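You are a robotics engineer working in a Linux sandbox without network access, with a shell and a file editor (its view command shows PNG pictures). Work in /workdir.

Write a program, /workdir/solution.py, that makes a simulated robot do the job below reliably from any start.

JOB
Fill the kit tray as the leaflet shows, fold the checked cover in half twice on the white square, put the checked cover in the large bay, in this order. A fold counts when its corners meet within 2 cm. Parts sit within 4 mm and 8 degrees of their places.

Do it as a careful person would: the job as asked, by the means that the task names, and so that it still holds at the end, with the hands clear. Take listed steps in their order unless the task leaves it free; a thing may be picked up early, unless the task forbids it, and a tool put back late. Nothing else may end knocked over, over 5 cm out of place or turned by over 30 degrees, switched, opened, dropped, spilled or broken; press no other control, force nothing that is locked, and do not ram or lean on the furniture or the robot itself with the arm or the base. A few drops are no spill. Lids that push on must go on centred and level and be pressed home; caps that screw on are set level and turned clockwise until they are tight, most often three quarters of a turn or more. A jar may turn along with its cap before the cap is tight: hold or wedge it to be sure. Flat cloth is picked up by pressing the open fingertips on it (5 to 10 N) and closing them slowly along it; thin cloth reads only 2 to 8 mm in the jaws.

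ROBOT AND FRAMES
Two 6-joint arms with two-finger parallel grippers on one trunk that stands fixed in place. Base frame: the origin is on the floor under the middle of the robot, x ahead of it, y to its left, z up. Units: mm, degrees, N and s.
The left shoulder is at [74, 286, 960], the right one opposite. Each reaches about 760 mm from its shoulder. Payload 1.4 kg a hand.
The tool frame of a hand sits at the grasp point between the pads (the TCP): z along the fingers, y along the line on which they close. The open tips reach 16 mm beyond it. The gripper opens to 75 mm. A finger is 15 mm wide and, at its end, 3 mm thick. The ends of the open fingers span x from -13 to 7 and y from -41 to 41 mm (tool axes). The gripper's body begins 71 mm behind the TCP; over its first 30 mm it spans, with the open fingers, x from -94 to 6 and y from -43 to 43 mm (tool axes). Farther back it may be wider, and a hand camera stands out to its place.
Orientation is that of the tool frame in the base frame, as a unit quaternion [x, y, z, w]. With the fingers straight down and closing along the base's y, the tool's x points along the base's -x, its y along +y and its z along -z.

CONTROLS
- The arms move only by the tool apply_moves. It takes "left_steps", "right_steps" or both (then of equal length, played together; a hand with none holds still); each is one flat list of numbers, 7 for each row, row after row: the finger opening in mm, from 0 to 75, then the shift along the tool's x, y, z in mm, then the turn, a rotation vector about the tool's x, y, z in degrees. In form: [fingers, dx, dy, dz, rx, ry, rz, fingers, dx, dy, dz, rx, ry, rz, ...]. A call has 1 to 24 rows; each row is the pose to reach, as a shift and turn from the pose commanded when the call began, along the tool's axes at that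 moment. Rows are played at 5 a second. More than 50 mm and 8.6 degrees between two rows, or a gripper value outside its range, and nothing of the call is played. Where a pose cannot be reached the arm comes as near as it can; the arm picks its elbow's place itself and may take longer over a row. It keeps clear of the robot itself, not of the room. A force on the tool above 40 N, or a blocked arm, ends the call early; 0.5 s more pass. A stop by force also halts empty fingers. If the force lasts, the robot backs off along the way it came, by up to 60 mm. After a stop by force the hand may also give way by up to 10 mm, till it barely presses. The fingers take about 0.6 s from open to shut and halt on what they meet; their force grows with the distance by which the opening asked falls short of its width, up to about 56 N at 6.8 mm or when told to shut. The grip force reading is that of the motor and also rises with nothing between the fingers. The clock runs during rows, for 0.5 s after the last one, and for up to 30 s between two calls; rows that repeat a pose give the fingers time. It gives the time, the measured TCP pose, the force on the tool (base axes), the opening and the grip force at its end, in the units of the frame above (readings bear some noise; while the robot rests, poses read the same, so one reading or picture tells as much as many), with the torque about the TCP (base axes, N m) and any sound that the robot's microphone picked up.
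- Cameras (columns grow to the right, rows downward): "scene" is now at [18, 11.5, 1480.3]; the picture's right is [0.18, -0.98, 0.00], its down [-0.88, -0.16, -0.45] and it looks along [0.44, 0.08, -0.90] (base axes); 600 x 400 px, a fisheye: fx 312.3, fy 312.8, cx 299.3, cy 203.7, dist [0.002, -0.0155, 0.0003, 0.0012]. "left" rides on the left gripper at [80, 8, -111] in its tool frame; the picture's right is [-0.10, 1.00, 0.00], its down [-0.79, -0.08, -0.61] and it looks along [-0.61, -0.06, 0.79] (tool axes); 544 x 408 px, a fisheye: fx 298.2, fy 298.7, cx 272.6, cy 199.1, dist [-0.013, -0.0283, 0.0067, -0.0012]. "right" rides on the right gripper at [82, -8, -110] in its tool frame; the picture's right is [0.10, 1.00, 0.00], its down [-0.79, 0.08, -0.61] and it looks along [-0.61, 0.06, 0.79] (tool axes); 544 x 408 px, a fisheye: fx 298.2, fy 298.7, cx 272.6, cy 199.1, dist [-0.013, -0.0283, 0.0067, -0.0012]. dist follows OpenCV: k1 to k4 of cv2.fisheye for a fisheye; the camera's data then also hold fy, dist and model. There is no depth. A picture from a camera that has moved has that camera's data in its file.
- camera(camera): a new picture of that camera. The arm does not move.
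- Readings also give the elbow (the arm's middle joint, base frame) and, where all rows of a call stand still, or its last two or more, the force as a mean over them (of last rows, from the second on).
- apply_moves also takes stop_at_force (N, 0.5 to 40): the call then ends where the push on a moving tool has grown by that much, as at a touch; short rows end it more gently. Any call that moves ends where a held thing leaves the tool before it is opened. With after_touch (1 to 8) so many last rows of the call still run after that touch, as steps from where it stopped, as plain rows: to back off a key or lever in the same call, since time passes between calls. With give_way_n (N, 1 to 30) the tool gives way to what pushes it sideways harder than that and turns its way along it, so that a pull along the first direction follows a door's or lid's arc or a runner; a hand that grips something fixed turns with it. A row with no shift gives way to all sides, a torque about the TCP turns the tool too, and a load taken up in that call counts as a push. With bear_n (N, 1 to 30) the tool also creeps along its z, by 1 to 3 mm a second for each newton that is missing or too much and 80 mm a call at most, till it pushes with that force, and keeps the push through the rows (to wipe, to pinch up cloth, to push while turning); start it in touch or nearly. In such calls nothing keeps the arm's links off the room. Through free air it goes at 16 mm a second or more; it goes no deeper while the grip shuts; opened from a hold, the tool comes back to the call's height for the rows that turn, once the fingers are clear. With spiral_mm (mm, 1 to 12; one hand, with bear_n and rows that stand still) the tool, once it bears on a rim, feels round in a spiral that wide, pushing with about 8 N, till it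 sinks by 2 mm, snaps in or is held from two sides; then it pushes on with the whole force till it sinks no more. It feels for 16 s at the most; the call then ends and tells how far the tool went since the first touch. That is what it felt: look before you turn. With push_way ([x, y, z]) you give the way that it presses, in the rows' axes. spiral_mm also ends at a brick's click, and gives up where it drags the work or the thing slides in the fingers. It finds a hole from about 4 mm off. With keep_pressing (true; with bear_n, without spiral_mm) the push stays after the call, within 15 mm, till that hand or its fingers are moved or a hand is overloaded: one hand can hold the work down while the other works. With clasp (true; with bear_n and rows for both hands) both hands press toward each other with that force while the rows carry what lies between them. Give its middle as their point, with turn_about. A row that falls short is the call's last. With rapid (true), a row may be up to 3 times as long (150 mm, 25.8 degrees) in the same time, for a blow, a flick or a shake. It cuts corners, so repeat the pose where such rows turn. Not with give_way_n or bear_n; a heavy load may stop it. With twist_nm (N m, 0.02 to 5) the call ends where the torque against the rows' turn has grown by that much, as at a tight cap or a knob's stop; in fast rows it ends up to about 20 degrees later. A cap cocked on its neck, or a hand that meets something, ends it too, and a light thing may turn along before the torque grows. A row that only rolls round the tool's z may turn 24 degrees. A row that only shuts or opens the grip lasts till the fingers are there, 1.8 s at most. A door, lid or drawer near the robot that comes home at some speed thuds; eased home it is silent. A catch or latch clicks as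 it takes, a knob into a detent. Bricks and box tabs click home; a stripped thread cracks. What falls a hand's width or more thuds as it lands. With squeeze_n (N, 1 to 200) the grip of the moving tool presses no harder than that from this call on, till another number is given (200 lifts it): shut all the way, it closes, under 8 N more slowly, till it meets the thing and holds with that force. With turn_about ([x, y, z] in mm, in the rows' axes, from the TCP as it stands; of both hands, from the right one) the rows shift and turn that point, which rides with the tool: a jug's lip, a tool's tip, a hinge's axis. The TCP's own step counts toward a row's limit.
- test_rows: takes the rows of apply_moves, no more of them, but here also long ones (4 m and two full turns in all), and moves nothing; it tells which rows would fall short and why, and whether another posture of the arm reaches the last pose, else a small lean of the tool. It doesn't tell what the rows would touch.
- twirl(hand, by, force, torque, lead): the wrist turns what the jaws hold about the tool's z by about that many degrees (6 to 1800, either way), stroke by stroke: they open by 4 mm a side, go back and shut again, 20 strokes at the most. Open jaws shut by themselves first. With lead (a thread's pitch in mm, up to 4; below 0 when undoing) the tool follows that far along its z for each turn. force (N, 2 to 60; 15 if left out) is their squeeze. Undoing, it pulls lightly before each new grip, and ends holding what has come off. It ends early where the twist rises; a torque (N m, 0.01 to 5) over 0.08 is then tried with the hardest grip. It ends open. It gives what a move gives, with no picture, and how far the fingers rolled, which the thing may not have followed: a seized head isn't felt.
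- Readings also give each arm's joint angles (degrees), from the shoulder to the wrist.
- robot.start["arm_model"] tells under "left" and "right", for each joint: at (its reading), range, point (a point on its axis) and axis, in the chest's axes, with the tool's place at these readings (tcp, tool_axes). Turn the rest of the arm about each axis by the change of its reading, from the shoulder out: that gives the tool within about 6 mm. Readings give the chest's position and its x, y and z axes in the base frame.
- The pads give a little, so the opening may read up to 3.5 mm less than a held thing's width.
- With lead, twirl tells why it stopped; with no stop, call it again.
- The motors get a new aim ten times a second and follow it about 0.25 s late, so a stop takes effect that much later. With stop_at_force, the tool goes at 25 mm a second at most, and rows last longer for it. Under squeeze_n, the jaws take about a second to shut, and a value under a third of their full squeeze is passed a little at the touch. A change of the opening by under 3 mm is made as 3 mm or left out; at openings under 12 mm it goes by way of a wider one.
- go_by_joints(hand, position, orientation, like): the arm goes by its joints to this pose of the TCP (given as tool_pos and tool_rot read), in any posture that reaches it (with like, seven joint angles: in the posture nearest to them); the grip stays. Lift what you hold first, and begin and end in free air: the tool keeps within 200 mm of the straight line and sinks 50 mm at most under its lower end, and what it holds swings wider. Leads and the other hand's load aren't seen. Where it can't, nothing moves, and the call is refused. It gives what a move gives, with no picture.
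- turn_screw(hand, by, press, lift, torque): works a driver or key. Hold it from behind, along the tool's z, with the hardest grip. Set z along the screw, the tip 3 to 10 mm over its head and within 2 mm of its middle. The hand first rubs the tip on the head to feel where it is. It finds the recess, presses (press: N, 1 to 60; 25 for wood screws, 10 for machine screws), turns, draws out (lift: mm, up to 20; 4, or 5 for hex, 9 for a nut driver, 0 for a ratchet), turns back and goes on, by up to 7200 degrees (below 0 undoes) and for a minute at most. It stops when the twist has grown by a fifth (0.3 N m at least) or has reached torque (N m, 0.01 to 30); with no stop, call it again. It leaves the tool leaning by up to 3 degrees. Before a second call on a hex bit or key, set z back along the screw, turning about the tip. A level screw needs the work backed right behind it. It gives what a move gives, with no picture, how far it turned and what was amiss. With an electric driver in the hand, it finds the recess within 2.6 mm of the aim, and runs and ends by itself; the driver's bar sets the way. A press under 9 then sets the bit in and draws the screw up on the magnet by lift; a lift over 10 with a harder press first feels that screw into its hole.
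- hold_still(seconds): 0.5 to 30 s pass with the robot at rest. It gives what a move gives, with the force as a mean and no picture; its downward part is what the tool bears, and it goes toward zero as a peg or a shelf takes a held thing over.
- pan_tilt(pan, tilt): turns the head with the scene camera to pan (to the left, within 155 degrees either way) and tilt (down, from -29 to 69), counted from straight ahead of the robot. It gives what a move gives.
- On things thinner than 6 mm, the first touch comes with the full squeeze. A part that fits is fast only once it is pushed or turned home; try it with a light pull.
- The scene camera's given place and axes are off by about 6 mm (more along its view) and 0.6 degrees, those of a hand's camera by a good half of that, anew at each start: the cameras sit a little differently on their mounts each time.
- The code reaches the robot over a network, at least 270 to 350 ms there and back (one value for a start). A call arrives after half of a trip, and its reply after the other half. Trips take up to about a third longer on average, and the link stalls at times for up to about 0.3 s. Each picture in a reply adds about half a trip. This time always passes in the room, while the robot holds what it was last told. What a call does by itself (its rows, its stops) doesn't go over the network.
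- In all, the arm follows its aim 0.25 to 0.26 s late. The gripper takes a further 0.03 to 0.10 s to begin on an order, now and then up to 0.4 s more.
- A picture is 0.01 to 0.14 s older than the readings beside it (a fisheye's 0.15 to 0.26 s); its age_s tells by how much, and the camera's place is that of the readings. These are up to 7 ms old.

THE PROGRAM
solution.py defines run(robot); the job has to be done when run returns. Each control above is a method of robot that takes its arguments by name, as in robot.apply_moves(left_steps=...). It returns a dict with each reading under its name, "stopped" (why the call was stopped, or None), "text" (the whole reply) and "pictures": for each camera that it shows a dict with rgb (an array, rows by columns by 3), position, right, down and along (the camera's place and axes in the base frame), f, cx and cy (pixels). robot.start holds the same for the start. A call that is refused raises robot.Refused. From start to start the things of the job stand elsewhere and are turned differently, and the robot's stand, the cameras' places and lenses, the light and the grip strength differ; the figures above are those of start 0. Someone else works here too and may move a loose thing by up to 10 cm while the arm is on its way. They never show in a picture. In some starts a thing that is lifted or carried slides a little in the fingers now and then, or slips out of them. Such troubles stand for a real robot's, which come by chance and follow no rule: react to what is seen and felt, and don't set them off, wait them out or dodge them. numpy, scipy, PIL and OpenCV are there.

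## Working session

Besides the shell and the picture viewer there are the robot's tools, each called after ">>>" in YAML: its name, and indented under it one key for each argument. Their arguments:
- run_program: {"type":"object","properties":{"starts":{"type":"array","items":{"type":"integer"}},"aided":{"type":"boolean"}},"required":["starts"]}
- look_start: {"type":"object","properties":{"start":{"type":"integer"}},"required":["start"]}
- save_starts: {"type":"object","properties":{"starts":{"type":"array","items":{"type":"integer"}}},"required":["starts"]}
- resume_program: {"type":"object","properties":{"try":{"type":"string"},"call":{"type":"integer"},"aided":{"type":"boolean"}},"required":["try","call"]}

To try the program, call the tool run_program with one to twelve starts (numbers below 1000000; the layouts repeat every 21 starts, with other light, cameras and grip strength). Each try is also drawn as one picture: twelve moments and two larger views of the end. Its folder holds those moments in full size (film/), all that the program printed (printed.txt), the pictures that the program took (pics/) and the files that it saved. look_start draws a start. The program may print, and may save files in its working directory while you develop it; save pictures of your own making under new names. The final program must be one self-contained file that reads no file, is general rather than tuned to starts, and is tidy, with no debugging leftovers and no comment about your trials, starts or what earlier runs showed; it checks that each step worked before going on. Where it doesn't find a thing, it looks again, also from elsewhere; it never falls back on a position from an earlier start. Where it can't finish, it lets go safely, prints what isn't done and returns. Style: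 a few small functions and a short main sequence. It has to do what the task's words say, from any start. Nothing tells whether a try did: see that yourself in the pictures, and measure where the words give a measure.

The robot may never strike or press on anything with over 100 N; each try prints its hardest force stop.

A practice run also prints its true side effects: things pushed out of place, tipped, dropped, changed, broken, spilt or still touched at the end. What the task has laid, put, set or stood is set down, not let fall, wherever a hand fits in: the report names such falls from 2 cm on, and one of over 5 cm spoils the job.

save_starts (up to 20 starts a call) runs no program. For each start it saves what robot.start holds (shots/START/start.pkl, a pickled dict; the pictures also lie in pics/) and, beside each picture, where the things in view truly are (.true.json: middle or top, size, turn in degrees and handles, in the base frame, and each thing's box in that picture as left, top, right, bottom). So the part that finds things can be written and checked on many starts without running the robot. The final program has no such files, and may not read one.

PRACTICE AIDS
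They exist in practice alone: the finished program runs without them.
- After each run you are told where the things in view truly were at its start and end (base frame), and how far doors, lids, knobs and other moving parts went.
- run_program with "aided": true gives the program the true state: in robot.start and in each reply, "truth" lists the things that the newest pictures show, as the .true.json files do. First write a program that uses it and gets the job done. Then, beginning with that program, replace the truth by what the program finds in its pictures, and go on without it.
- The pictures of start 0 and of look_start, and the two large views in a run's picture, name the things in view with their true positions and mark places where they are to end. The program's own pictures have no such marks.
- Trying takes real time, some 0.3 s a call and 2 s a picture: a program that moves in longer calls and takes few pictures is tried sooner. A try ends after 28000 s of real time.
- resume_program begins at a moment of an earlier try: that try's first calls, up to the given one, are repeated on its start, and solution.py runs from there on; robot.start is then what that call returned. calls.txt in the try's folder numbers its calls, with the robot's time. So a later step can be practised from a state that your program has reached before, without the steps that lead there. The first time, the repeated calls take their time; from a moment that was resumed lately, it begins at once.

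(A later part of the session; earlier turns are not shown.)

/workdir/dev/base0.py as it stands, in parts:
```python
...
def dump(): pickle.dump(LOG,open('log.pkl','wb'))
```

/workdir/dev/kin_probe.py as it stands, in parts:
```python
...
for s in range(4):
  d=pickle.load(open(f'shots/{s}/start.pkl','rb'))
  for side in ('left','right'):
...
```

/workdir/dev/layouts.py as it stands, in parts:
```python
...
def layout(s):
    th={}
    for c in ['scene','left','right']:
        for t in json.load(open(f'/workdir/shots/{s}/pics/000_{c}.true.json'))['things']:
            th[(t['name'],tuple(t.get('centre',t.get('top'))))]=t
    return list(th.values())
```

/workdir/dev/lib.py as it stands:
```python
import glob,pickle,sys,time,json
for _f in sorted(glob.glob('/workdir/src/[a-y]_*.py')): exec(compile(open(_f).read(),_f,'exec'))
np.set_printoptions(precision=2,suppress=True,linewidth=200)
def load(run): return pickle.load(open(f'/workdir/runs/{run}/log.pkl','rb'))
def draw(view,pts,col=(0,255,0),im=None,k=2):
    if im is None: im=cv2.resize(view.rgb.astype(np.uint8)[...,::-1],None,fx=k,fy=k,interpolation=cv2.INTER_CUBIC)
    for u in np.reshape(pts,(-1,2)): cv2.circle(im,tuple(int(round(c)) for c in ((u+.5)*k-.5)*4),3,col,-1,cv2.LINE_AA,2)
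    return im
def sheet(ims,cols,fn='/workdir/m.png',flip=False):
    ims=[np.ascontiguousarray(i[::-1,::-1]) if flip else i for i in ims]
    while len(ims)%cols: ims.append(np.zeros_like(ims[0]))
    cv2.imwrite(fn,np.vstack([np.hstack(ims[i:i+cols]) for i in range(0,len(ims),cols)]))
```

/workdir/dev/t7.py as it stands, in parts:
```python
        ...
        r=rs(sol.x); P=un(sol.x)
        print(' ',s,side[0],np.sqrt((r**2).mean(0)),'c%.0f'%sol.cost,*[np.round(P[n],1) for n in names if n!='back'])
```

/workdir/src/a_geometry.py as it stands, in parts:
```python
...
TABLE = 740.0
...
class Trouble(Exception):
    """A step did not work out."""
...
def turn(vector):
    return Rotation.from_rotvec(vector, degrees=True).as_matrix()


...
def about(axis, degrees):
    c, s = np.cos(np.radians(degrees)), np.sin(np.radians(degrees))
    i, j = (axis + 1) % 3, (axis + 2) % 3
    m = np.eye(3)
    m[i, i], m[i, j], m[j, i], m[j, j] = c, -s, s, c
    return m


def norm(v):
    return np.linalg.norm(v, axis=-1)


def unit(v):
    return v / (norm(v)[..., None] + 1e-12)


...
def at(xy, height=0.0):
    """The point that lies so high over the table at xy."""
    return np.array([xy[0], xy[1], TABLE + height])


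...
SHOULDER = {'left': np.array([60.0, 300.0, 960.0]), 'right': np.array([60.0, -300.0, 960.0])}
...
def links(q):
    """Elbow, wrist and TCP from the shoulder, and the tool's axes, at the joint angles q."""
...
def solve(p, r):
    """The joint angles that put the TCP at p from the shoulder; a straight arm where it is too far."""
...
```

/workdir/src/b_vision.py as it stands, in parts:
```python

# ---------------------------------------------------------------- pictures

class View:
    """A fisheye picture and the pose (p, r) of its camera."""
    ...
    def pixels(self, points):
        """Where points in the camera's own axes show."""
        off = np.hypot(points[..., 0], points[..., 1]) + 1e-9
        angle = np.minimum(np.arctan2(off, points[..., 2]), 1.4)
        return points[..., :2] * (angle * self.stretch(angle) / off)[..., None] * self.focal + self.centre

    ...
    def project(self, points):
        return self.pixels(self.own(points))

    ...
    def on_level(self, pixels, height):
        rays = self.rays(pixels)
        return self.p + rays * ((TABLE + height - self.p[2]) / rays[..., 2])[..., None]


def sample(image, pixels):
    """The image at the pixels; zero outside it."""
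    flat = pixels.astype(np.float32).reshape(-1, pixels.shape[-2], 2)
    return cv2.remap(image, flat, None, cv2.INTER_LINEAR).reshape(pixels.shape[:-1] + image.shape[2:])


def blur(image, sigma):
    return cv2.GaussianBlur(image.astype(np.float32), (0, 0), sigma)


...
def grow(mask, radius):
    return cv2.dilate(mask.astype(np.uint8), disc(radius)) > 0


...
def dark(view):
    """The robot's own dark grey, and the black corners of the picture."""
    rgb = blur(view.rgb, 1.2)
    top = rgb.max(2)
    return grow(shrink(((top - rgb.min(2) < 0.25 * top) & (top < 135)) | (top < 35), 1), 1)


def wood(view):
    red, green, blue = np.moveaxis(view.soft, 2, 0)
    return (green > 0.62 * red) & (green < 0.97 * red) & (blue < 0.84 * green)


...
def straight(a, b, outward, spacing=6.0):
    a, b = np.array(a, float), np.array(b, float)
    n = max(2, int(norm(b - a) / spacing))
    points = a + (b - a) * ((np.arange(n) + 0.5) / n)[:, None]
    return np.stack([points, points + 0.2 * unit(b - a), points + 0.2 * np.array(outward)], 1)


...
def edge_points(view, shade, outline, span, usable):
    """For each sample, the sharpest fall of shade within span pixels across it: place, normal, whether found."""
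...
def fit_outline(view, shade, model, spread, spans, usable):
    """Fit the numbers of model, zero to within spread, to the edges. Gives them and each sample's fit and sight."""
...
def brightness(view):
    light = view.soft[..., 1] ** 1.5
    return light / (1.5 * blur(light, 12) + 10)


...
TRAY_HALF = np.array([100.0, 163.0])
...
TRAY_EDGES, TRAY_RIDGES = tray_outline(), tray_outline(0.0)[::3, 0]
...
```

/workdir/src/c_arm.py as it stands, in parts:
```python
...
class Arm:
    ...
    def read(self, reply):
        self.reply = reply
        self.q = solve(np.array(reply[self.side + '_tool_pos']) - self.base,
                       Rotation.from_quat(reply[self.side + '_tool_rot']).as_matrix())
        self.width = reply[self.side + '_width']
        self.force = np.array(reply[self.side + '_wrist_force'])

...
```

```bash
cd /workdir && cat > dev/t11.py <<'E'
exec(open('/workdir/dev/lib.py').read())
C=[]
for s in (4,5,12):
    L=load(f'012_start{s}')[1:]
    for side in ('right','left'):
        for w in (75,50,30):
            E=[l for l in L if l['side']==side and abs(l['w']-w)<3]
            im=np.percentile([np.asarray(l['pic']['rgb']) for l in E],75,axis=0)
            pic=dict(E[0]['pic'],rgb=im); v=View(pic); p,r=links(E[0]['q'])[2:]
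            mr=Rotation.from_matrix([links(l['q'])[3].T@View(l['pic']).r for l in E]).mean().as_matrix()
            mp=np.mean([(View(l['pic']).p-links(l['q'])[2]-SHOULDER[side])@links(l['q'])[3] for l in E],0)
            v.p,v.r=mp,mr; v.w=np.mean([l['w'] for l in E]); v.key=(s,side); C.append(v); print(s,side,[l['w'] for l in E][:5],mp)
pickle.dump([v.__dict__ for v in C],open('/workdir/dev/fing.pkl','wb'))
ims=[cv2.resize(np.clip((v.rgb[130:]/255)**.7*255,0,255).astype(np.uint8)[:,60:490,::-1],None,fx=2.2,fy=2.2,interpolation=cv2.INTER_CUBIC) for v in (C[0],C[2],C[3],C[5])]
sheet(ims,2,flip=True)
E
python3 dev/t11.py
```

```text
4 right [75.0, 75.0, 74.5, 74.5, 75.0] [  80.37   -7.85 -111.68]
4 right [50.1, 49.6, 50.1, 49.6, 49.8] [  80.43   -7.72 -111.68]
4 right [30.0, 29.7, 30.0, 29.7, 29.7] [  80.37   -7.85 -111.68]
4 left [75.0, 75.0, 74.5, 74.5, 74.5] [  80.13    7.74 -110.58]
4 left [50.1, 50.4, 49.6, 50.1, 50.1] [  80.32    7.52 -110.72]
4 left [30.0, 30.5, 29.7, 30.0, 30.0] [  80.26    7.79 -110.54]
5 right [75.0, 75.0, 75.0, 75.0, 74.5] [  80.45   -7.94 -111.79]
5 right [49.9, 49.9, 49.6, 49.9, 49.8] [  80.5    -7.94 -111.8 ]
5 right [30.0, 30.0, 29.5, 30.0, 29.8] [  80.37   -7.78 -111.91]
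5 left [75.0, 75.0, 74.5, 74.5, 75.0] [  80.55    8.31 -110.68]
5 left [49.9, 49.6, 49.9, 49.8, 49.9] [  80.76    8.29 -110.61]
5 left [30.0, 29.5, 30.0, 29.8, 30.0] [  80.48    8.17 -110.63]
12 right [75.0, 75.0, 74.6, 74.6, 75.0] [  80.42   -7.8  -111.78]
12 right [50.0, 49.6, 50.0, 50.0, 50.0] [  80.5    -7.85 -111.67]
12 right [29.9, 29.8, 29.9, 29.9, 29.9] [  80.32   -7.93 -111.74]
12 left [75.0, 75.0, 75.0, 75.0, 74.8] [  80.4     7.6  -110.54]
12 left [50.0, 50.0, 49.8, 49.8, 49.6] [  80.13    7.51 -110.54]
12 left [29.9, 29.9, 29.8, 29.8, 29.6] [  80.4     7.68 -110.49]
```

View /workdir/m.png

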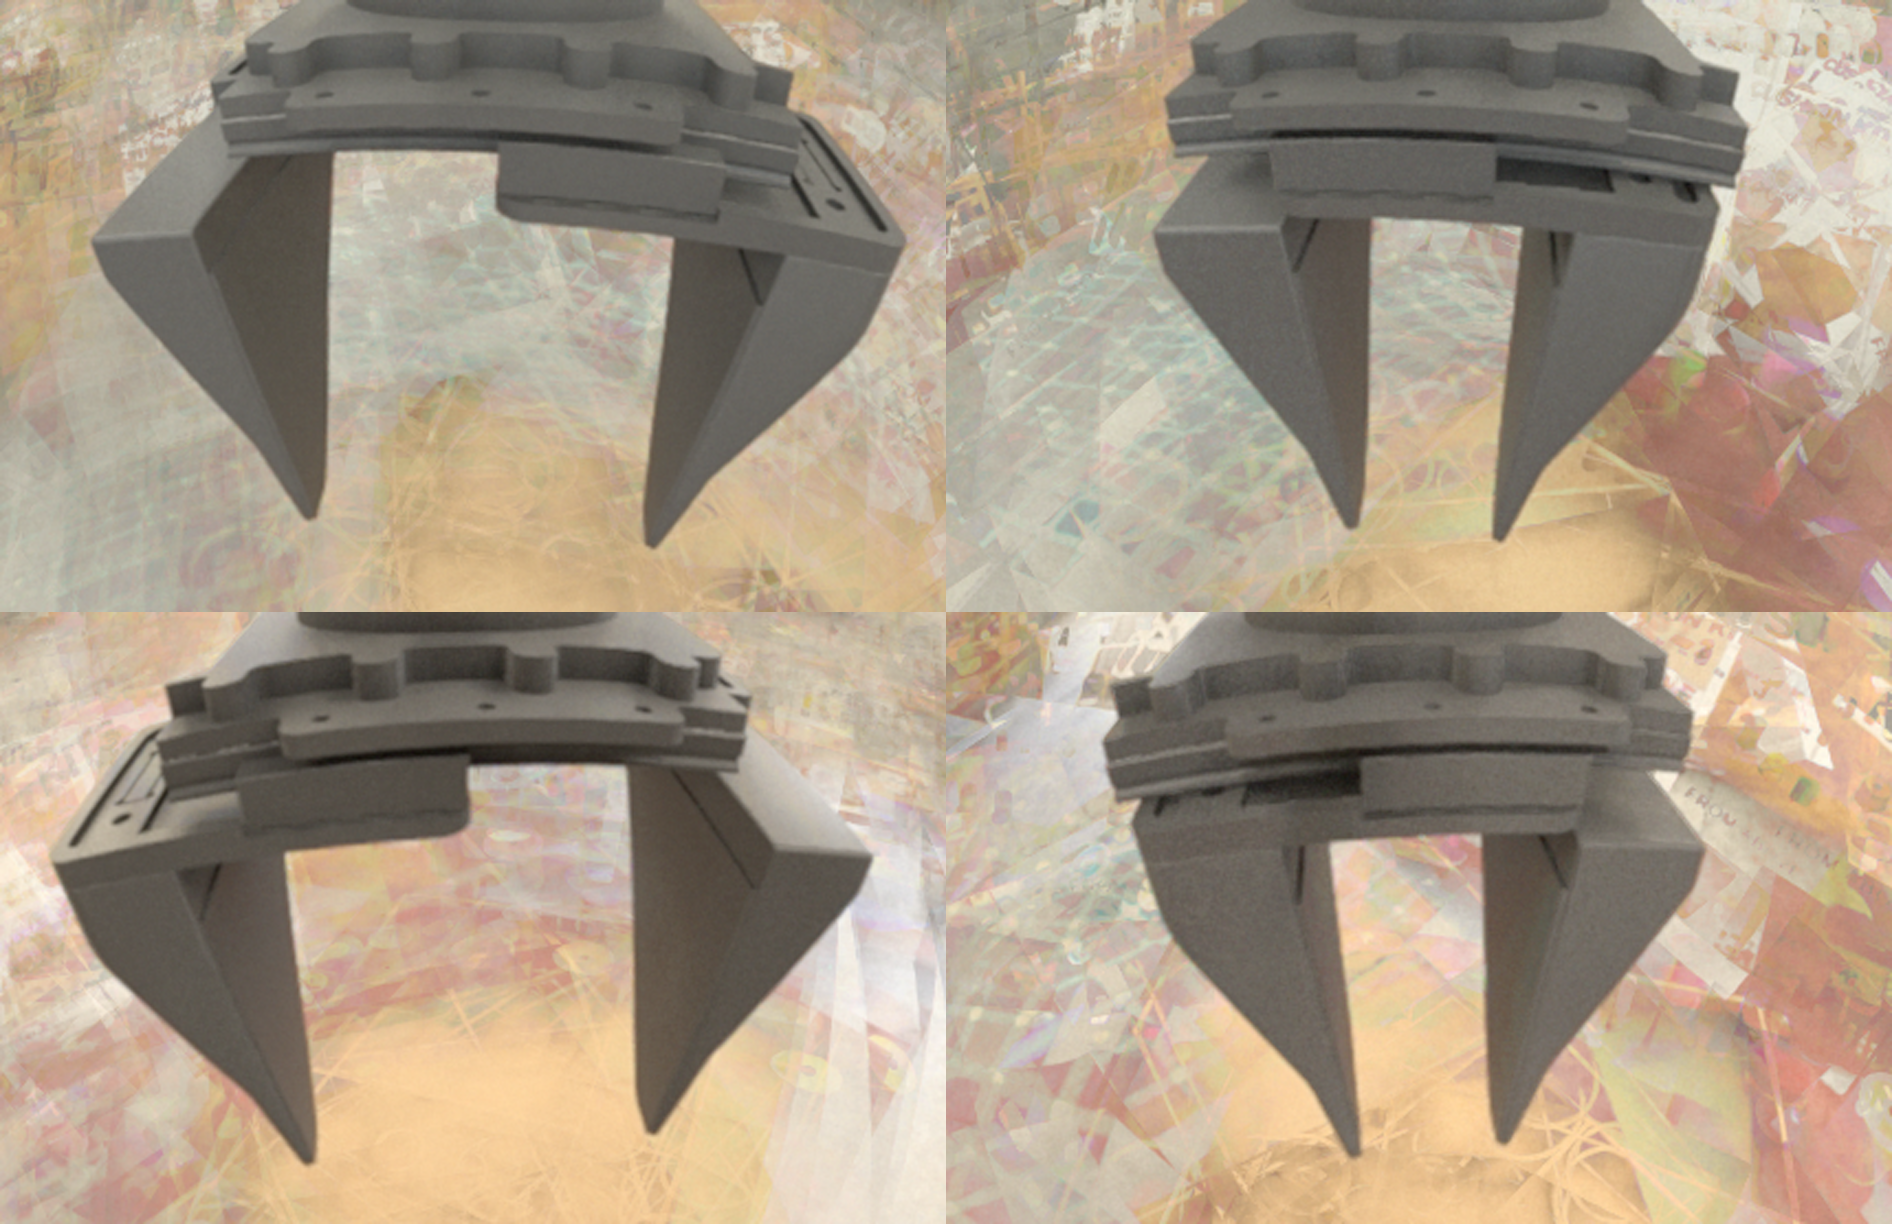

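```bash
cd /workdir && cat > dev/t12.py <<'E'
exec(open('/workdir/dev/lib.py').read())
C=[]
for d in pickle.load(open('/workdir/dev/fing.pkl','rb')):
    v=View.__new__(View); v.__dict__=d; C.append(v)
for s in range(20):
    S=pickle.load(open(f'shots/{s}/start.pkl','rb'))
    for side in('left','right'):
        v=View(S['pictures'][side]); r=Rotation.from_quat(S[side+'_tool_rot']).as_matrix()
        v.p,v.r=(v.p-S[side+'_tool_pos'])@r,r.T@v.r; v.w=S[side+'_width']; v.key=(100+s,side); C.append(v)
def model(g,w):
    A,B,Cc,D,E=g.reshape(5,3); out=[]
    for s in (1,-1):
        m=lambda p:np.array([p[0],s*(w/2+p[1]),p[2]])
        lerp=lambda a,b,t:m(a+(b-a)*t)
        A0=A*[1,0,1]
        for a,b,n,k,t0,t1 in((A,B,[0,s,0],10,.05,.9),(B,Cc,[0,s,0],14,.1,.85),(A0,D,[0,-s,0],4,.2,.8),(D,E,[0,-s,0],16,.1,1),(A0,A,[.7,0,.7],3,.3,.7)):
            p,q=lerp(a,b,t0),lerp(a,b,t1); out.append(straight(p,q,n,norm(q-p)/(k+.01)))
    return np.concatenate(out)
g0=np.array([7,2.5,16, 7,6,-12, 7,19,-44, -8,0,16, -45,0,-14.]); g=g0.copy()
gs=np.array([3,3,3, .1,3,1, .1,3,.1, 3,.1,1, .1,.1,5])
X={v.key:np.zeros(6) for v in C}
cam=lambda v,x,P:(P-v.p-x[:3])@(turn(x[3:])@v.r)
for v in C: v.sh=v.soft.max(2)**1.0/150; v.us=np.ones(v.sh.shape,np.float32)
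for v in C:
    if v.w<70: continue
    best=None
    for off in [(a,b,c) for a in(-4,0,4) for b in(-4,0,4) for c in (-4,0,4)]:
        x,good,vis=fit_outline(v,-v.sh,lambda x:cam(v,x+np.r_[off,0,0,0],model(g,v.w)),[5,5,5,.01,.01,.01],(6,4,3,2),v.us)
        if best is None or good.sum()>best[0]: best=(good.sum(),x+np.r_[off,0,0,0])
    X[v.key]=best[1]
sp=np.array([3.5,3.5,3.5,.35,.35,.35])
for it in range(8):
    H=np.diag(1/gs**2); b=(g-g0)/gs**2; S={}
    for k in X: S[k]=[np.zeros((21,21)),np.zeros(21),[]]; S[k][0][:6,:6]=np.diag(1/sp**2); S[k][1][:6]=X[k]/sp**2
    for v in C:
        x=X[v.key]; t,a,f,vis=edge_points(v,-v.sh,cam(v,x,model(g,v.w)),3 if it<4 else 2,v.us)
        fn=lambda y:((v.pixels(cam(v,x+y[:6],model(g+y[6:],v.w)[:,0]))-t)*a).sum(1)[f]
        r=fn(np.zeros(21)); J=np.stack([(fn(e*.01)-r)/.01 for e in np.eye(21)],1); w=1/(1+(r/.4)**2)/.6**2
        S[v.key][0]+=J.T@(J*w[:,None]); S[v.key][1]+=J.T@(w*r); S[v.key][2].append((abs(r)<.5).sum()/len(t))
    for A,c,_ in S.values():
        K=A[6:,:6]@np.linalg.inv(A[:6,:6]); H+=A[6:,6:]-K@A[:6,6:]; b+=c[6:]-K@c[:6]
    dg=-np.linalg.solve(H,b); g+=dg
    for k,(A,c,_) in S.items(): X[k]=X[k]-np.linalg.solve(A[:6,:6],c[:6]+A[:6,6:]@dg)
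    print(g)
for k in list(X)[:6]: print(k,X[k],np.array(S[k][2]))
Z=np.array(list(X.values())); print(Z.mean(0),Z.std(0),abs(Z).max(0)); print(np.array([S[k][2][0] for k in X]))
E
python3 dev/t12.py
```

```text
[  7.31   2.23  14.73   7.     7.06 -12.71   7.03  20.04 -44.    -0.88   0.09  14.86 -45.     0.22 -14.25]
[  7.05   2.59  14.2    6.99   7.4  -12.85   7.03  20.34 -44.    -1.32   0.11  14.91 -45.     0.29 -17.23]
[  6.97   2.71  14.22   6.99   7.46 -12.78   7.03  20.43 -44.    -2.69   0.12  14.91 -45.     0.3  -22.24]
[  6.92   2.74  14.28   6.98   7.47 -12.71   7.03  20.45 -44.    -3.95   0.1   14.84 -44.99   0.3  -28.02]
[  6.89   2.77  14.35   6.98   7.47 -12.67   7.04  20.46 -44.    -5.1    0.13  14.9  -44.99   0.26 -33.46]
[  6.86   2.77  14.37   6.98   7.46 -12.67   7.03  20.45 -44.    -6.27   0.15  14.94 -44.99   0.33 -37.69]
[  6.76   2.79  14.38   6.97   7.42 -12.75   7.04  20.36 -44.    -6.79   0.13  14.81 -44.98   0.59 -37.89]
[  6.69   2.79  14.42   6.96   7.38 -12.81   7.05  20.29 -44.    -7.03   0.11  14.73 -44.98   0.8  -37.06]
(4, 'right') [ 0.9   0.5   1.39 -0.06  0.09 -0.05] [0.91 0.85 0.81]
(4, 'left') [-0.38  0.96  0.38 -0.05  0.11  0.09] [0.93 0.78 0.83]
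(5, 'right') [-2.82 -0.46  0.98 -0.25 -0.16 -0.44] [0.94 0.86 0.73]
(5, 'left') [-0.31 -2.85  6.89 -0.1  -0.46  0.57] [0.95 0.77 0.79]
(12, 'right') [-1.21  1.84  5.68 -0.03  0.16 -0.03] [0.94 0.84 0.79]
(12, 'left') [ 1.93 -0.27 -3.03 -0.06  0.17 -0.07] [0.94 0.77 0.81]
[-0.83  0.47  0.83 -0.08  0.01 -0.  ] [2.39 2.07 3.39 0.18 0.2  0.19] [7.4  7.32 7.21 0.54 0.46 0.57]
[0.91 0.93 0.94 0.95 0.94 0.94 0.93 0.94 0.89 0.95 0.89 0.93 0.91 0.87 0.86 0.86 0.94 0.91 0.93 0.91 0.83 0.89 0.31 0.87 0.94 0.93 0.82 0.94 0.93 0.96 0.88 0.97 0.88 0.93 0.94 0.91 0.93 0.91 0.83
 0.88 0.89 0.93 0.89 0.93 0.9  0.91]
```

```bash
cd /workdir && cat > dev/t13.py <<'E'
exec(open('/workdir/dev/lib.py').read())
import re
for s,c,yaw in ((11,(597,212),0),(12,(739,141),1)):
    pic=json.load(open(f'runs/011_start{s}/pics/009_scene.json')); pic['rgb']=cv2.imread(f'runs/011_start{s}/pics/009_scene.png')[...,::-1]
    v=View(pic)
    px={11:[(209,136),(442,120),(444,282),(234,284)],12:[(1169-900,83),(1386-900,78),(1386-900,226),(1184-900,232)]}[s]
    px=(np.array(px)+.5)/1.5-.5
    print(v.on_level(px[:2],265)[:,:2]-c, v.on_level(px[2:],0)[:,:2]-c)
E
python3 dev/t13.py; cat runs/011_start11/pics/009_scene.json
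```

```text
[[  58.6   223.26]
 [  57.77 -199.53]] [[ -90.07 -201.66]
 [ -91.13  227.3 ]]
[[  69.22  216.34]
 [  47.72 -208.63]] [[ -96.49 -216.36]
 [-104.66  212.3 ]]
{"position": [23.7, 0.1, 1484.5], "right": [0.0008, -1.0, 0.0], "down": [-0.8653, -0.0007, -0.5012], "along": [0.5012, 0.0004, -0.8653], "f": 312.3, "cx": 299.3, "cy": 203.7, "fy": 312.8, "dist": [0.002, -0.0155, 0.0003, 0.0012], "model": "fisheye", "age_s": 0.182}
```

```bash
cd /workdir && cat >> src/b_vision.py <<'E'


# ---------------------------------------------------------------- the table as the head sees it

SQUARE_HALF = 180.0
LEAFLET = np.array([[-96.0, -210, 0], [-96, 210, 0], [58, 210, 265], [58, -210, 265]])


def placed(points, place):
    """Points of a thing that stands on the table at place = (x, y, yaw)."""
    return points @ about(2, place[2]).T + at(place)


def rectangle(half_x, half_y, height=0.0):
    return np.array([[-half_x, -half_y, height], [-half_x, half_y, height], [half_x, half_y, height],
                     [half_x, -half_y, height]])


def border(corners, spacing=6.0):
    """The outline of a flat, light polygon."""
    middle = corners.mean(0)
    return np.concatenate([straight(a, b, unit((a + b) / 2 - middle), spacing)
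                           for a, b in zip(corners, np.roll(corners, -1, 0))])


def scan(view, terms, low, high, steps):
    """The place (x, y, yaw) from low to high at which the terms (image, points) add up highest, and that sum."""
    low, high, steps = (np.array(a, float) for a in (low, high, steps))
    for _ in range(2):
        xs, ys, yaws = (np.arange(a, b + 1e-6, step) for a, b, step in zip(low, high, steps))
        spots = np.stack(np.meshgrid(xs, ys, [TABLE], indexing='ij'), -1).reshape(-1, 1, 3)
        scores = np.array([sum(sample(image, view.project(spots + points @ about(2, yaw).T)).mean(1)
                               for image, points in terms) for yaw in yaws])
        i, j = np.unravel_index(scores.argmax(), scores.shape)
        best = np.array([*spots[j, 0, :2], yaws[i]])
        reach = steps * (high > low)
        low, high, steps = best - reach, best + reach, steps / 4
    return best, scores.max()


def scan_shape(view, inside, outside, corners, low, high, steps):
    """Find a polygon that has one thing just inside its border and another just outside."""
    rim = border(corners, 45)
    out = 70 * (rim[:, 2] - rim[:, 0])
    return scan(view, [(blur(inside, 1.5), rim[:, 0] - out), (blur(outside, 1.5), rim[:, 0] + out)], low, high, steps)


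def white(view):
    return (view.soft.min(2) > 0.72 * view.soft.max(2)) & (view.soft.max(2) > 120)


def teal(view):
    red, green, blue = np.moveaxis(view.soft, 2, 0)
    return (red < 0.72 * green) & (blue > 0.72 * green) & (blue < 1.3 * green) & (green > 45)


def table_red(view):
    red, green, blue = np.moveaxis(view.soft, 2, 0)
    return (green < 0.72 * red) & (blue > 0.75 * green) & (red > 40)


def scan_tray(view):
    return scan_shape(view, wood(view), ~wood(view), rectangle(*TRAY_HALF, 30), (180, -480, -24), (640, 160, 24),
                      (12, 12, 6))


def scan_table(view):
    """The places of the tray, the white square and the leaflet's stand."""
    tray, sure = scan_tray(view)
    square, surer = scan_shape(view, white(view) + 0.6 * grow(teal(view), 2), table_red(view),
                               rectangle(SQUARE_HALF, SQUARE_HALF), (250, -100, -6), (620, 500, 6), (12, 12, 6))
    if min(sure, surer) < 1.2:
        raise Trouble('the tray or the white square is not in sight')
    leaflet, _ = scan_shape(view, white(view), ~white(view), LEAFLET, (square[0] + 200, -250, -6),
                            (square[0] + 500, 500, 6), (12, 12, 6))
    return tray, square, leaflet


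def level_head(view, tray, square):
    """Correct the head camera's pose by the tray's and the square's edges. Gives the correction and both places."""
    edges = border(rectangle(SQUARE_HALF, SQUARE_HALF))

    def model(x):
        points = np.concatenate([placed(TRAY_EDGES[::2], tray + x[6:9]), placed(edges, square + x[9:])])
        return (points - view.p - x[:3]) @ turn(x[3:6]) @ view.r
    usable = ~grow(teal(view), 4) & ~grow(dark(view), 2)
    x, _, _ = fit_outline(view, brightness(view), model, [6, 6, 9, .6, .6, .6] + [10, 10, 2] * 2,
                          (3, 2, 2, 1.5, 1.5), usable)
    return x[:6], tray + x[6:9], square + x[9:]
E
cat > dev/t14.py <<'E'
exec(open('/workdir/dev/lib.py').read())
sys.path.insert(0,'/workdir/dev'); from layouts import layout
def one(pic,s):
    T={t['name']:t for t in layout(s)}; v=View(pic); t0=time.time()
    try: tray,sq,lf=scan_table(v)
    except Trouble as e: print(s,e); return
    t1=time.time(); x,tray2,sq2=level_head(v,tray,sq)
    tt=np.r_[T['large bay']['top'][:2],0]+[0,65,0]; ts=np.r_[T['white square']['top'][:2],0]
    print(s,'%.1f'%(t1-t0),np.round(tray-tt,1),np.round(sq-ts,1),'->',np.round(tray2-tt,1),np.round(sq2-ts,1),np.round(x,1),np.round(lf),np.round(T['leaflet']['centre'][:2]) if 'leaflet' in T else '')
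for s in (4,5,11,12):
    pic=json.load(open(f'runs/011_start{s}/pics/009_scene.json')); pic['rgb']=cv2.imread(f'runs/011_start{s}/pics/009_scene.png')[...,::-1]; one(pic,s)
for s in range(20): one(pickle.load(open(f'shots/{s}/start.pkl','rb'))['pictures']['scene'],s)
E
python3 dev/t14.py
```

```text
4 0.4 [ -5. -15.   0.] [ 5. -6.  0.] -> [ -4.  -13.7  -0.1] [  0.  -16.4  -0.3] [ 1.4  3.3 -1.5 -0.8  0.1  0.2] [843. 134.   2.] 
5 0.4 [-6. 15.  0.] [ 1.  12.  -1.5] -> [-1.4 12.1  0.1] [-0.5  8.6  0.1] [-1.1  2.3 10.  -0.1 -0.1 -0.1] [735.  59.  -3.] 
11 0.4 [ 1. 14.  0.] [32. 14.  0.] -> [ 1.8 12.6 -0.1] [30.  11.9  0. ] [ 0.4  1.3  5.8  0.  -0.2  0. ] [600. 218.   3.] [597. 212.]
12 0.4 [-7.  0.  0.] [3. 0. 0.] -> [-2.3 -5.7  0.2] [ 0.1 -6.7  0.7] [-0.6  4.5  9.7 -0.8 -0.1  0.1] [729. 140.   3.] [739. 141.]
0 0.3 [-78.   21.   -1.5] [13. 12.  0.] -> [-79.   16.   -1.2] [ 4.9  6.7 -0. ] [  3.3   3.7 -12.9  -0.4   0.1   0.1] [795.  26.   2.] 
1 0.3 [-3.  22.  -1.5] [ 7.  10.  -1.5] -> [ 2.2 10.   0.1] [ 4.   6.2 -0.1] [-0.8  5.7 -1.3 -0.8 -0.  -0. ] [762. 116.   2.] 
2 0.4 [ 2. -9.  0.] [6. 6. 0.] -> [-0.2 -5.7  0.7] [-1.2 -8.   0.6] [ 3.4  3.9  1.4 -0.8  0.3  0.1] [738. 158.   3.] [738. 162.]
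3 0.3 [-4.  -1.  -1.5] [-3.  8.  0.] -> [-6.2 -2.1  0.3] [-6.7 -5.   0.2] [ 2.1  5.1  0.5 -1.  -0.   0.1] [708. 173.   4.] [727. 176.]
4 the tray or the white square is not in sight
5 0.4 [-6.  12.   1.5] [-11.    9.   -1.5] -> [-4.9 10.5  0.5] [-5.4  7.3  0.2] [-2.4  1.2  9.7 -0.2  0.   0. ] [729.  59.  -3.] 
6 0.3 [ 6. -2.  0.] [7. 4. 0.] -> [ 5.4 -2.  -0.2] [ 7.5  4.7 -0. ] [ 0.  -0.2  2.1 -0.2 -0.   0. ] [750. 119.  -3.] 
7 0.4 [ 5. -7. -3.] [6. 2. 0.] -> [ 3.2 -6.6  0.2] [ 2.1 -8.3  0.3] [ 2.   3.6 -2.7 -0.5 -0.  -0.1] [753.  41.   2.] 
8 0.4 [5.  2.  1.5] [3. 5. 0.] -> [ 5.7 -1.9  1.2] [-0.1 -3.9  1. ] [ 0.9  4.6 -0.2 -0.9 -0.1  0.2] [705. 185.   3.] [715. 182.]
9 0.3 [ 6.  -9.   1.5] [ 7.  -3.  -1.5] -> [ 4.7 -4.9  0.2] [ 4.7 -7.6 -0. ] [ 1.3  0.2 -3.1  0.1  0.   0. ] [702. 398.  -8.] 
10 0.3 [-4. -1.  0.] [3. 2. 0.] -> [-1.5 -5.3  0.5] [-3.  -7.5  0.2] [ 1.3  5.  -2.4 -0.9 -0.1  0.1] [696. 158.  -2.] [705. 157.]
11 the tray or the white square is not in sight
12 0.3 [-4.  0.  0.] [ 3.   0.  -1.5] -> [-2.  -5.   0.1] [ 0.3 -6.4  0.5] [ 0.3  4.1  8.9 -0.7 -0.  -0. ] [735. 137.   0.] [739. 141.]
13 0.4 [ 290. -183.   -9.] [3. 3. 0.] -> [ 291.7 -181.8   -8. ] [-4.1 -0.  -0.4] [ 1.9  0.7 -7.   0.   0.  -0.1] [729. -34.   0.] 
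14 0.4 [-31.   32.    1.5] [18.  2.  0.] -> [-34.8  32.1   1.3] [ 9.6 -4.  -0.3] [ 4.4  2.1 -6.4 -0.1  0.2  0.1] [747.  89.  -2.] 
15 0.3 [-4.   5.  -1.5] [ 6. 11.  0.] -> [ 0.3  6.6 -0.1] [ 1.6  5.4 -0.1] [ 0.1  1.4  3.2  0.  -0.  -0.1] [642. 137.   0.] [729. 125.]
16 0.3 [-4.  19.  -4.5] [0. 1. 0.] -> [-2.9 18.7 -3.7] [-3.6 -0.9  0.1] [ 0.9  0.8 -5.1  0.  -0.2 -0.1] [717.  80.   3.] 
17 0.5 [2. 0. 0.] [3. 6. 0.] -> [0.7 1.1 0.1] [0.5 7.9 0.2] [ 1.3 -1.1  1.4 -0.2 -0.1 -0.1] [744.  62.   3.] 
18 the tray or the white square is not in sight
19 0.3 [ 2. -1.  0.] [12.   2.  -1.5] -> [ 2.9 -6.1  0.2] [ 3.5 -8.7  0.1] [ 2.7  5.7 -1.9 -1.   0.1  0.1] [744. 101.  -3.] [738. 105.]
```

```bash
cd /workdir && cat > dev/t15.py <<'E'
exec(open('/workdir/dev/lib.py').read())
sys.path.insert(0,'/workdir/dev'); from layouts import layout
rows=[]
for s in range(20):
    T={t['name']:t for t in layout(s)}; v=View(pickle.load(open(f'shots/{s}/start.pkl','rb'))['pictures']['scene'])
    bay=np.array(T['large bay']['top']); sq=np.array(T['white square']['top'])
    g=lambda P:np.median(sample(v.soft,v.project(P)[None])[0],0)
    R=np.random.default_rng(0)
    tab=g(bay+np.c_[R.uniform(-100,450,200),R.uniform(-250,-110,200),np.zeros(200)-5])
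    tr=g(bay+np.c_[R.uniform(-80,80,200),R.uniform(-80,80,200),np.zeros(200)])
    c=sample(v.soft,v.project(sq+border(rectangle(172,172))[:,0])[None])[0]; c=c[(c.min(1)>.7*c.max(1))&(c.max(1)>110)]; wh=np.median(c,0)
    sl=g(np.c_[R.uniform(100,140,200),R.uniform(-200,200,200),np.zeros(200)+900])
    rows.append([tab,tr,wh,sl])
    print(s,*[np.round(x).astype(int) for x in rows[-1]])
rows=np.log(np.array(rows)+1); ch=np.stack([rows[...,0]-rows[...,1],rows[...,2]-rows[...,1]],-1)
print('raw',ch.mean(0).ravel(),ch.std(0).ravel())
for k in range(4): print(k,(ch-ch[:,k:k+1]).std(0).ravel())
E
python3 dev/t15.py
```

```text
0 [166 105  85] [235 190 128] [193 177 154] [76 76 71]
1 [159 100  82] [213 169 112] [195 182 159] [64 63 58]
2 [175 106  81] [252 216 148] [235 223 189] [85 79 70]
3 [148  85  65] [216 166 103] [203 192 158] [69 65 55]
4 [79 68 58] [254 193 122] [223 197 169] [74 66 58]
5 [197 130 111] [254 224 159] [226 239 224] [93 97 94]
6 [72 67 61] [232 181 128] [207 182 170] [77 74 72]
7 [149  90  71] [204 157 100] [181 172 146] [54 52 46]
8 [200 127 107] [254 213 150] [254 247 224] [0 0 0]
9 [174 112  96] [237 193 136] [212 207 191] [76 75 73]
10 [166 113  97] [218 183 127] [206 213 196] [67 72 70]
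11 [144  89  72] [196 156 103] [163 156 137] [61 61 57]
12 [129  86  74] [239 200 143] [176 175 162] [74 75 75]
13 [190 128 106] [249 212 146] [226 227 200] [82 84 78]
14 [165 111  90] [203 163 103] [180 175 145] [54 55 47]
15 [171 108  89] [234 209 149] [220 219 195] [79 79 75]
16 [183 112  88] [237 189 122] [221 208 176] [83 80 71]
17 [187 112  89] [247 200 134] [219 205 177] [94 89 80]
18 [135  86  75] [192 163 115] [168 173 163] [67 71 71]
19 [162 103  90] [233 190 137] [209 206 192] [74 75 74]
raw [ 0.42 -0.18  0.2  -0.38  0.04 -0.12  0.01 -0.07] [0.11 0.05 0.04 0.05 0.05 0.04 0.04 0.05]
0 [0.   0.   0.13 0.04 0.14 0.02 0.13 0.03]
1 [0.13 0.04 0.   0.   0.03 0.02 0.04 0.02]
2 [0.14 0.02 0.03 0.02 0.   0.   0.03 0.01]
3 [0.13 0.03 0.04 0.02 0.03 0.01 0.   0.  ]
```

```bash
cd /workdir && cat > dev/t16.py <<'E'
exec(open('/workdir/dev/lib.py').read())
sys.path.insert(0,'/workdir/dev'); from layouts import layout
ch=lambda c:np.array([np.log(c[0]/c[1]),np.log(c[2]/c[1]),c[1]])
F=pickle.load(open('/workdir/dev/fits12.pkl','rb'))
for s in F:
    L=load(f'012_start{s}')
    for side in('right','left'):
        out=[]
        for l,e in zip(L[1:],F[s][1]):
            if e['side']!=side: continue
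            v=View(l['pic']); ref=v.rgb[335:395,200:345].reshape(-1,3).mean(0)
            c=sample(v.soft,v.pixels(TRAY_RIDGES@e['r'].T+e['p'])[None])[0]; c=np.median(c[c[:,0]>1.15*c[:,2]],0)
            out.append(np.r_[ch(ref),ch(c),(ch(c)-ch(ref))[:2]])
        out=np.array(out); print(s,side,out.mean(0),out.std(0))
out=[]
for s in range(20):
    S=pickle.load(open(f'shots/{s}/start.pkl','rb'))
    for side in('right','left'):
        v=View(S['pictures'][side]); ref=v.rgb[335:395,200:345].reshape(-1,3).mean(0)
        m=(v.soft[...,0]>1.3*v.soft[...,1])&(v.soft[...,2]>.7*v.soft[...,1])&(v.soft[...,0]>90)
        c=np.median(v.soft[m],0); out.append(np.r_[ch(ref),ch(c),(ch(c)-ch(ref))[:2]])
out=np.array(out); print(out.mean(0),out.std(0),out.min(0),out.max(0))
E
python3 dev/t16.py
```

```text
4 right [  0.03  -0.09  58.35   0.21  -0.37 160.81   0.19  -0.28] [0.01 0.02 6.59 0.01 0.01 8.65 0.02 0.02]
4 left [  0.09  -0.13  51.45   0.26  -0.38 173.43   0.17  -0.25] [0.01 0.02 7.97 0.01 0.01 8.89 0.02 0.02]
5 right [ -0.    -0.05  61.12   0.16  -0.3  195.18   0.16  -0.25] [0.01 0.01 6.82 0.01 0.01 9.92 0.02 0.01]
5 left [  0.    -0.09  60.67   0.17  -0.32 180.54   0.17  -0.23] [ 0.03  0.04  8.88  0.01  0.01 12.44  0.03  0.04]
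12 right [ -0.06   0.01  71.79   0.12  -0.27 184.33   0.18  -0.28] [ 0.04  0.02 11.84  0.01  0.02 13.92  0.04  0.03]
12 left [  0.04  -0.08  52.98   0.24  -0.34 150.47   0.2   -0.26] [ 0.02  0.02  9.74  0.01  0.02 15.97  0.02  0.03]
[  0.03  -0.11  60.73   0.45  -0.17 106.47   0.42  -0.06] [ 0.04  0.04 10.92  0.04  0.04 13.95  0.04  0.03] [-0.06 -0.21 37.99  0.39 -0.26 73.09  0.32 -0.1 ] [  0.14  -0.03  83.65   0.57  -0.1  141.24   0.53   0.04]
```

```bash
cd /workdir && sed -i "s/\*\[np.round(P\[n\],1) for n in names if n!='back'\]/*[np.round(P[n],2) for n in names if n in sys.argv[2:]]/" dev/t7.py && python3 dev/t7.py "[['off','mount','back','base','tilt','flex']]" back flex tilt
```

```text
['off', 'mount', 'back', 'base', 'tilt', 'flex']
  4 r [0.46 0.51 0.36 0.09 0.09 0.07] c19 [-0.14 -0.02 -0.01 -0.02 -0.03 -0.04] [-0.05 -0.56] [0.46 0.33 0.43 0.82]
  4 l [0.66 0.72 0.45 0.14 0.07 0.09] c28 [-0.14 -0.06 -0.02 -0.03 -0.07 -0.08] [-0.01 -1.06] [0.74 1.21 0.5  0.68]
  5 r [0.67 0.53 0.46 0.07 0.13 0.09] c27 [-0.12 -0.08 -0.01 -0.04 -0.06 -0.04] [-0.33 -0.75] [0.68 0.61 0.76 0.63]
  5 l [0.68 0.49 0.54 0.08 0.09 0.1 ] c26 [-0.15 -0.05 -0.02 -0.02 -0.13 -0.04] [ 0.35 -1.1 ] [ 0.53 -0.01  0.24 -0.08]
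  12 r [0.46 0.45 0.3  0.09 0.1  0.08] c19 [-0.16 -0.07 -0.02 -0.05 -0.03 -0.04] [-0.12 -0.58] [0.68 0.17 0.61 0.58]
  12 l [0.67 0.55 0.45 0.16 0.09 0.09] c30 [-0.15 -0.05 -0.01 -0.02 -0.06 -0.05] [-0.29 -1.64] [0.49 0.92 0.64 0.74]
```

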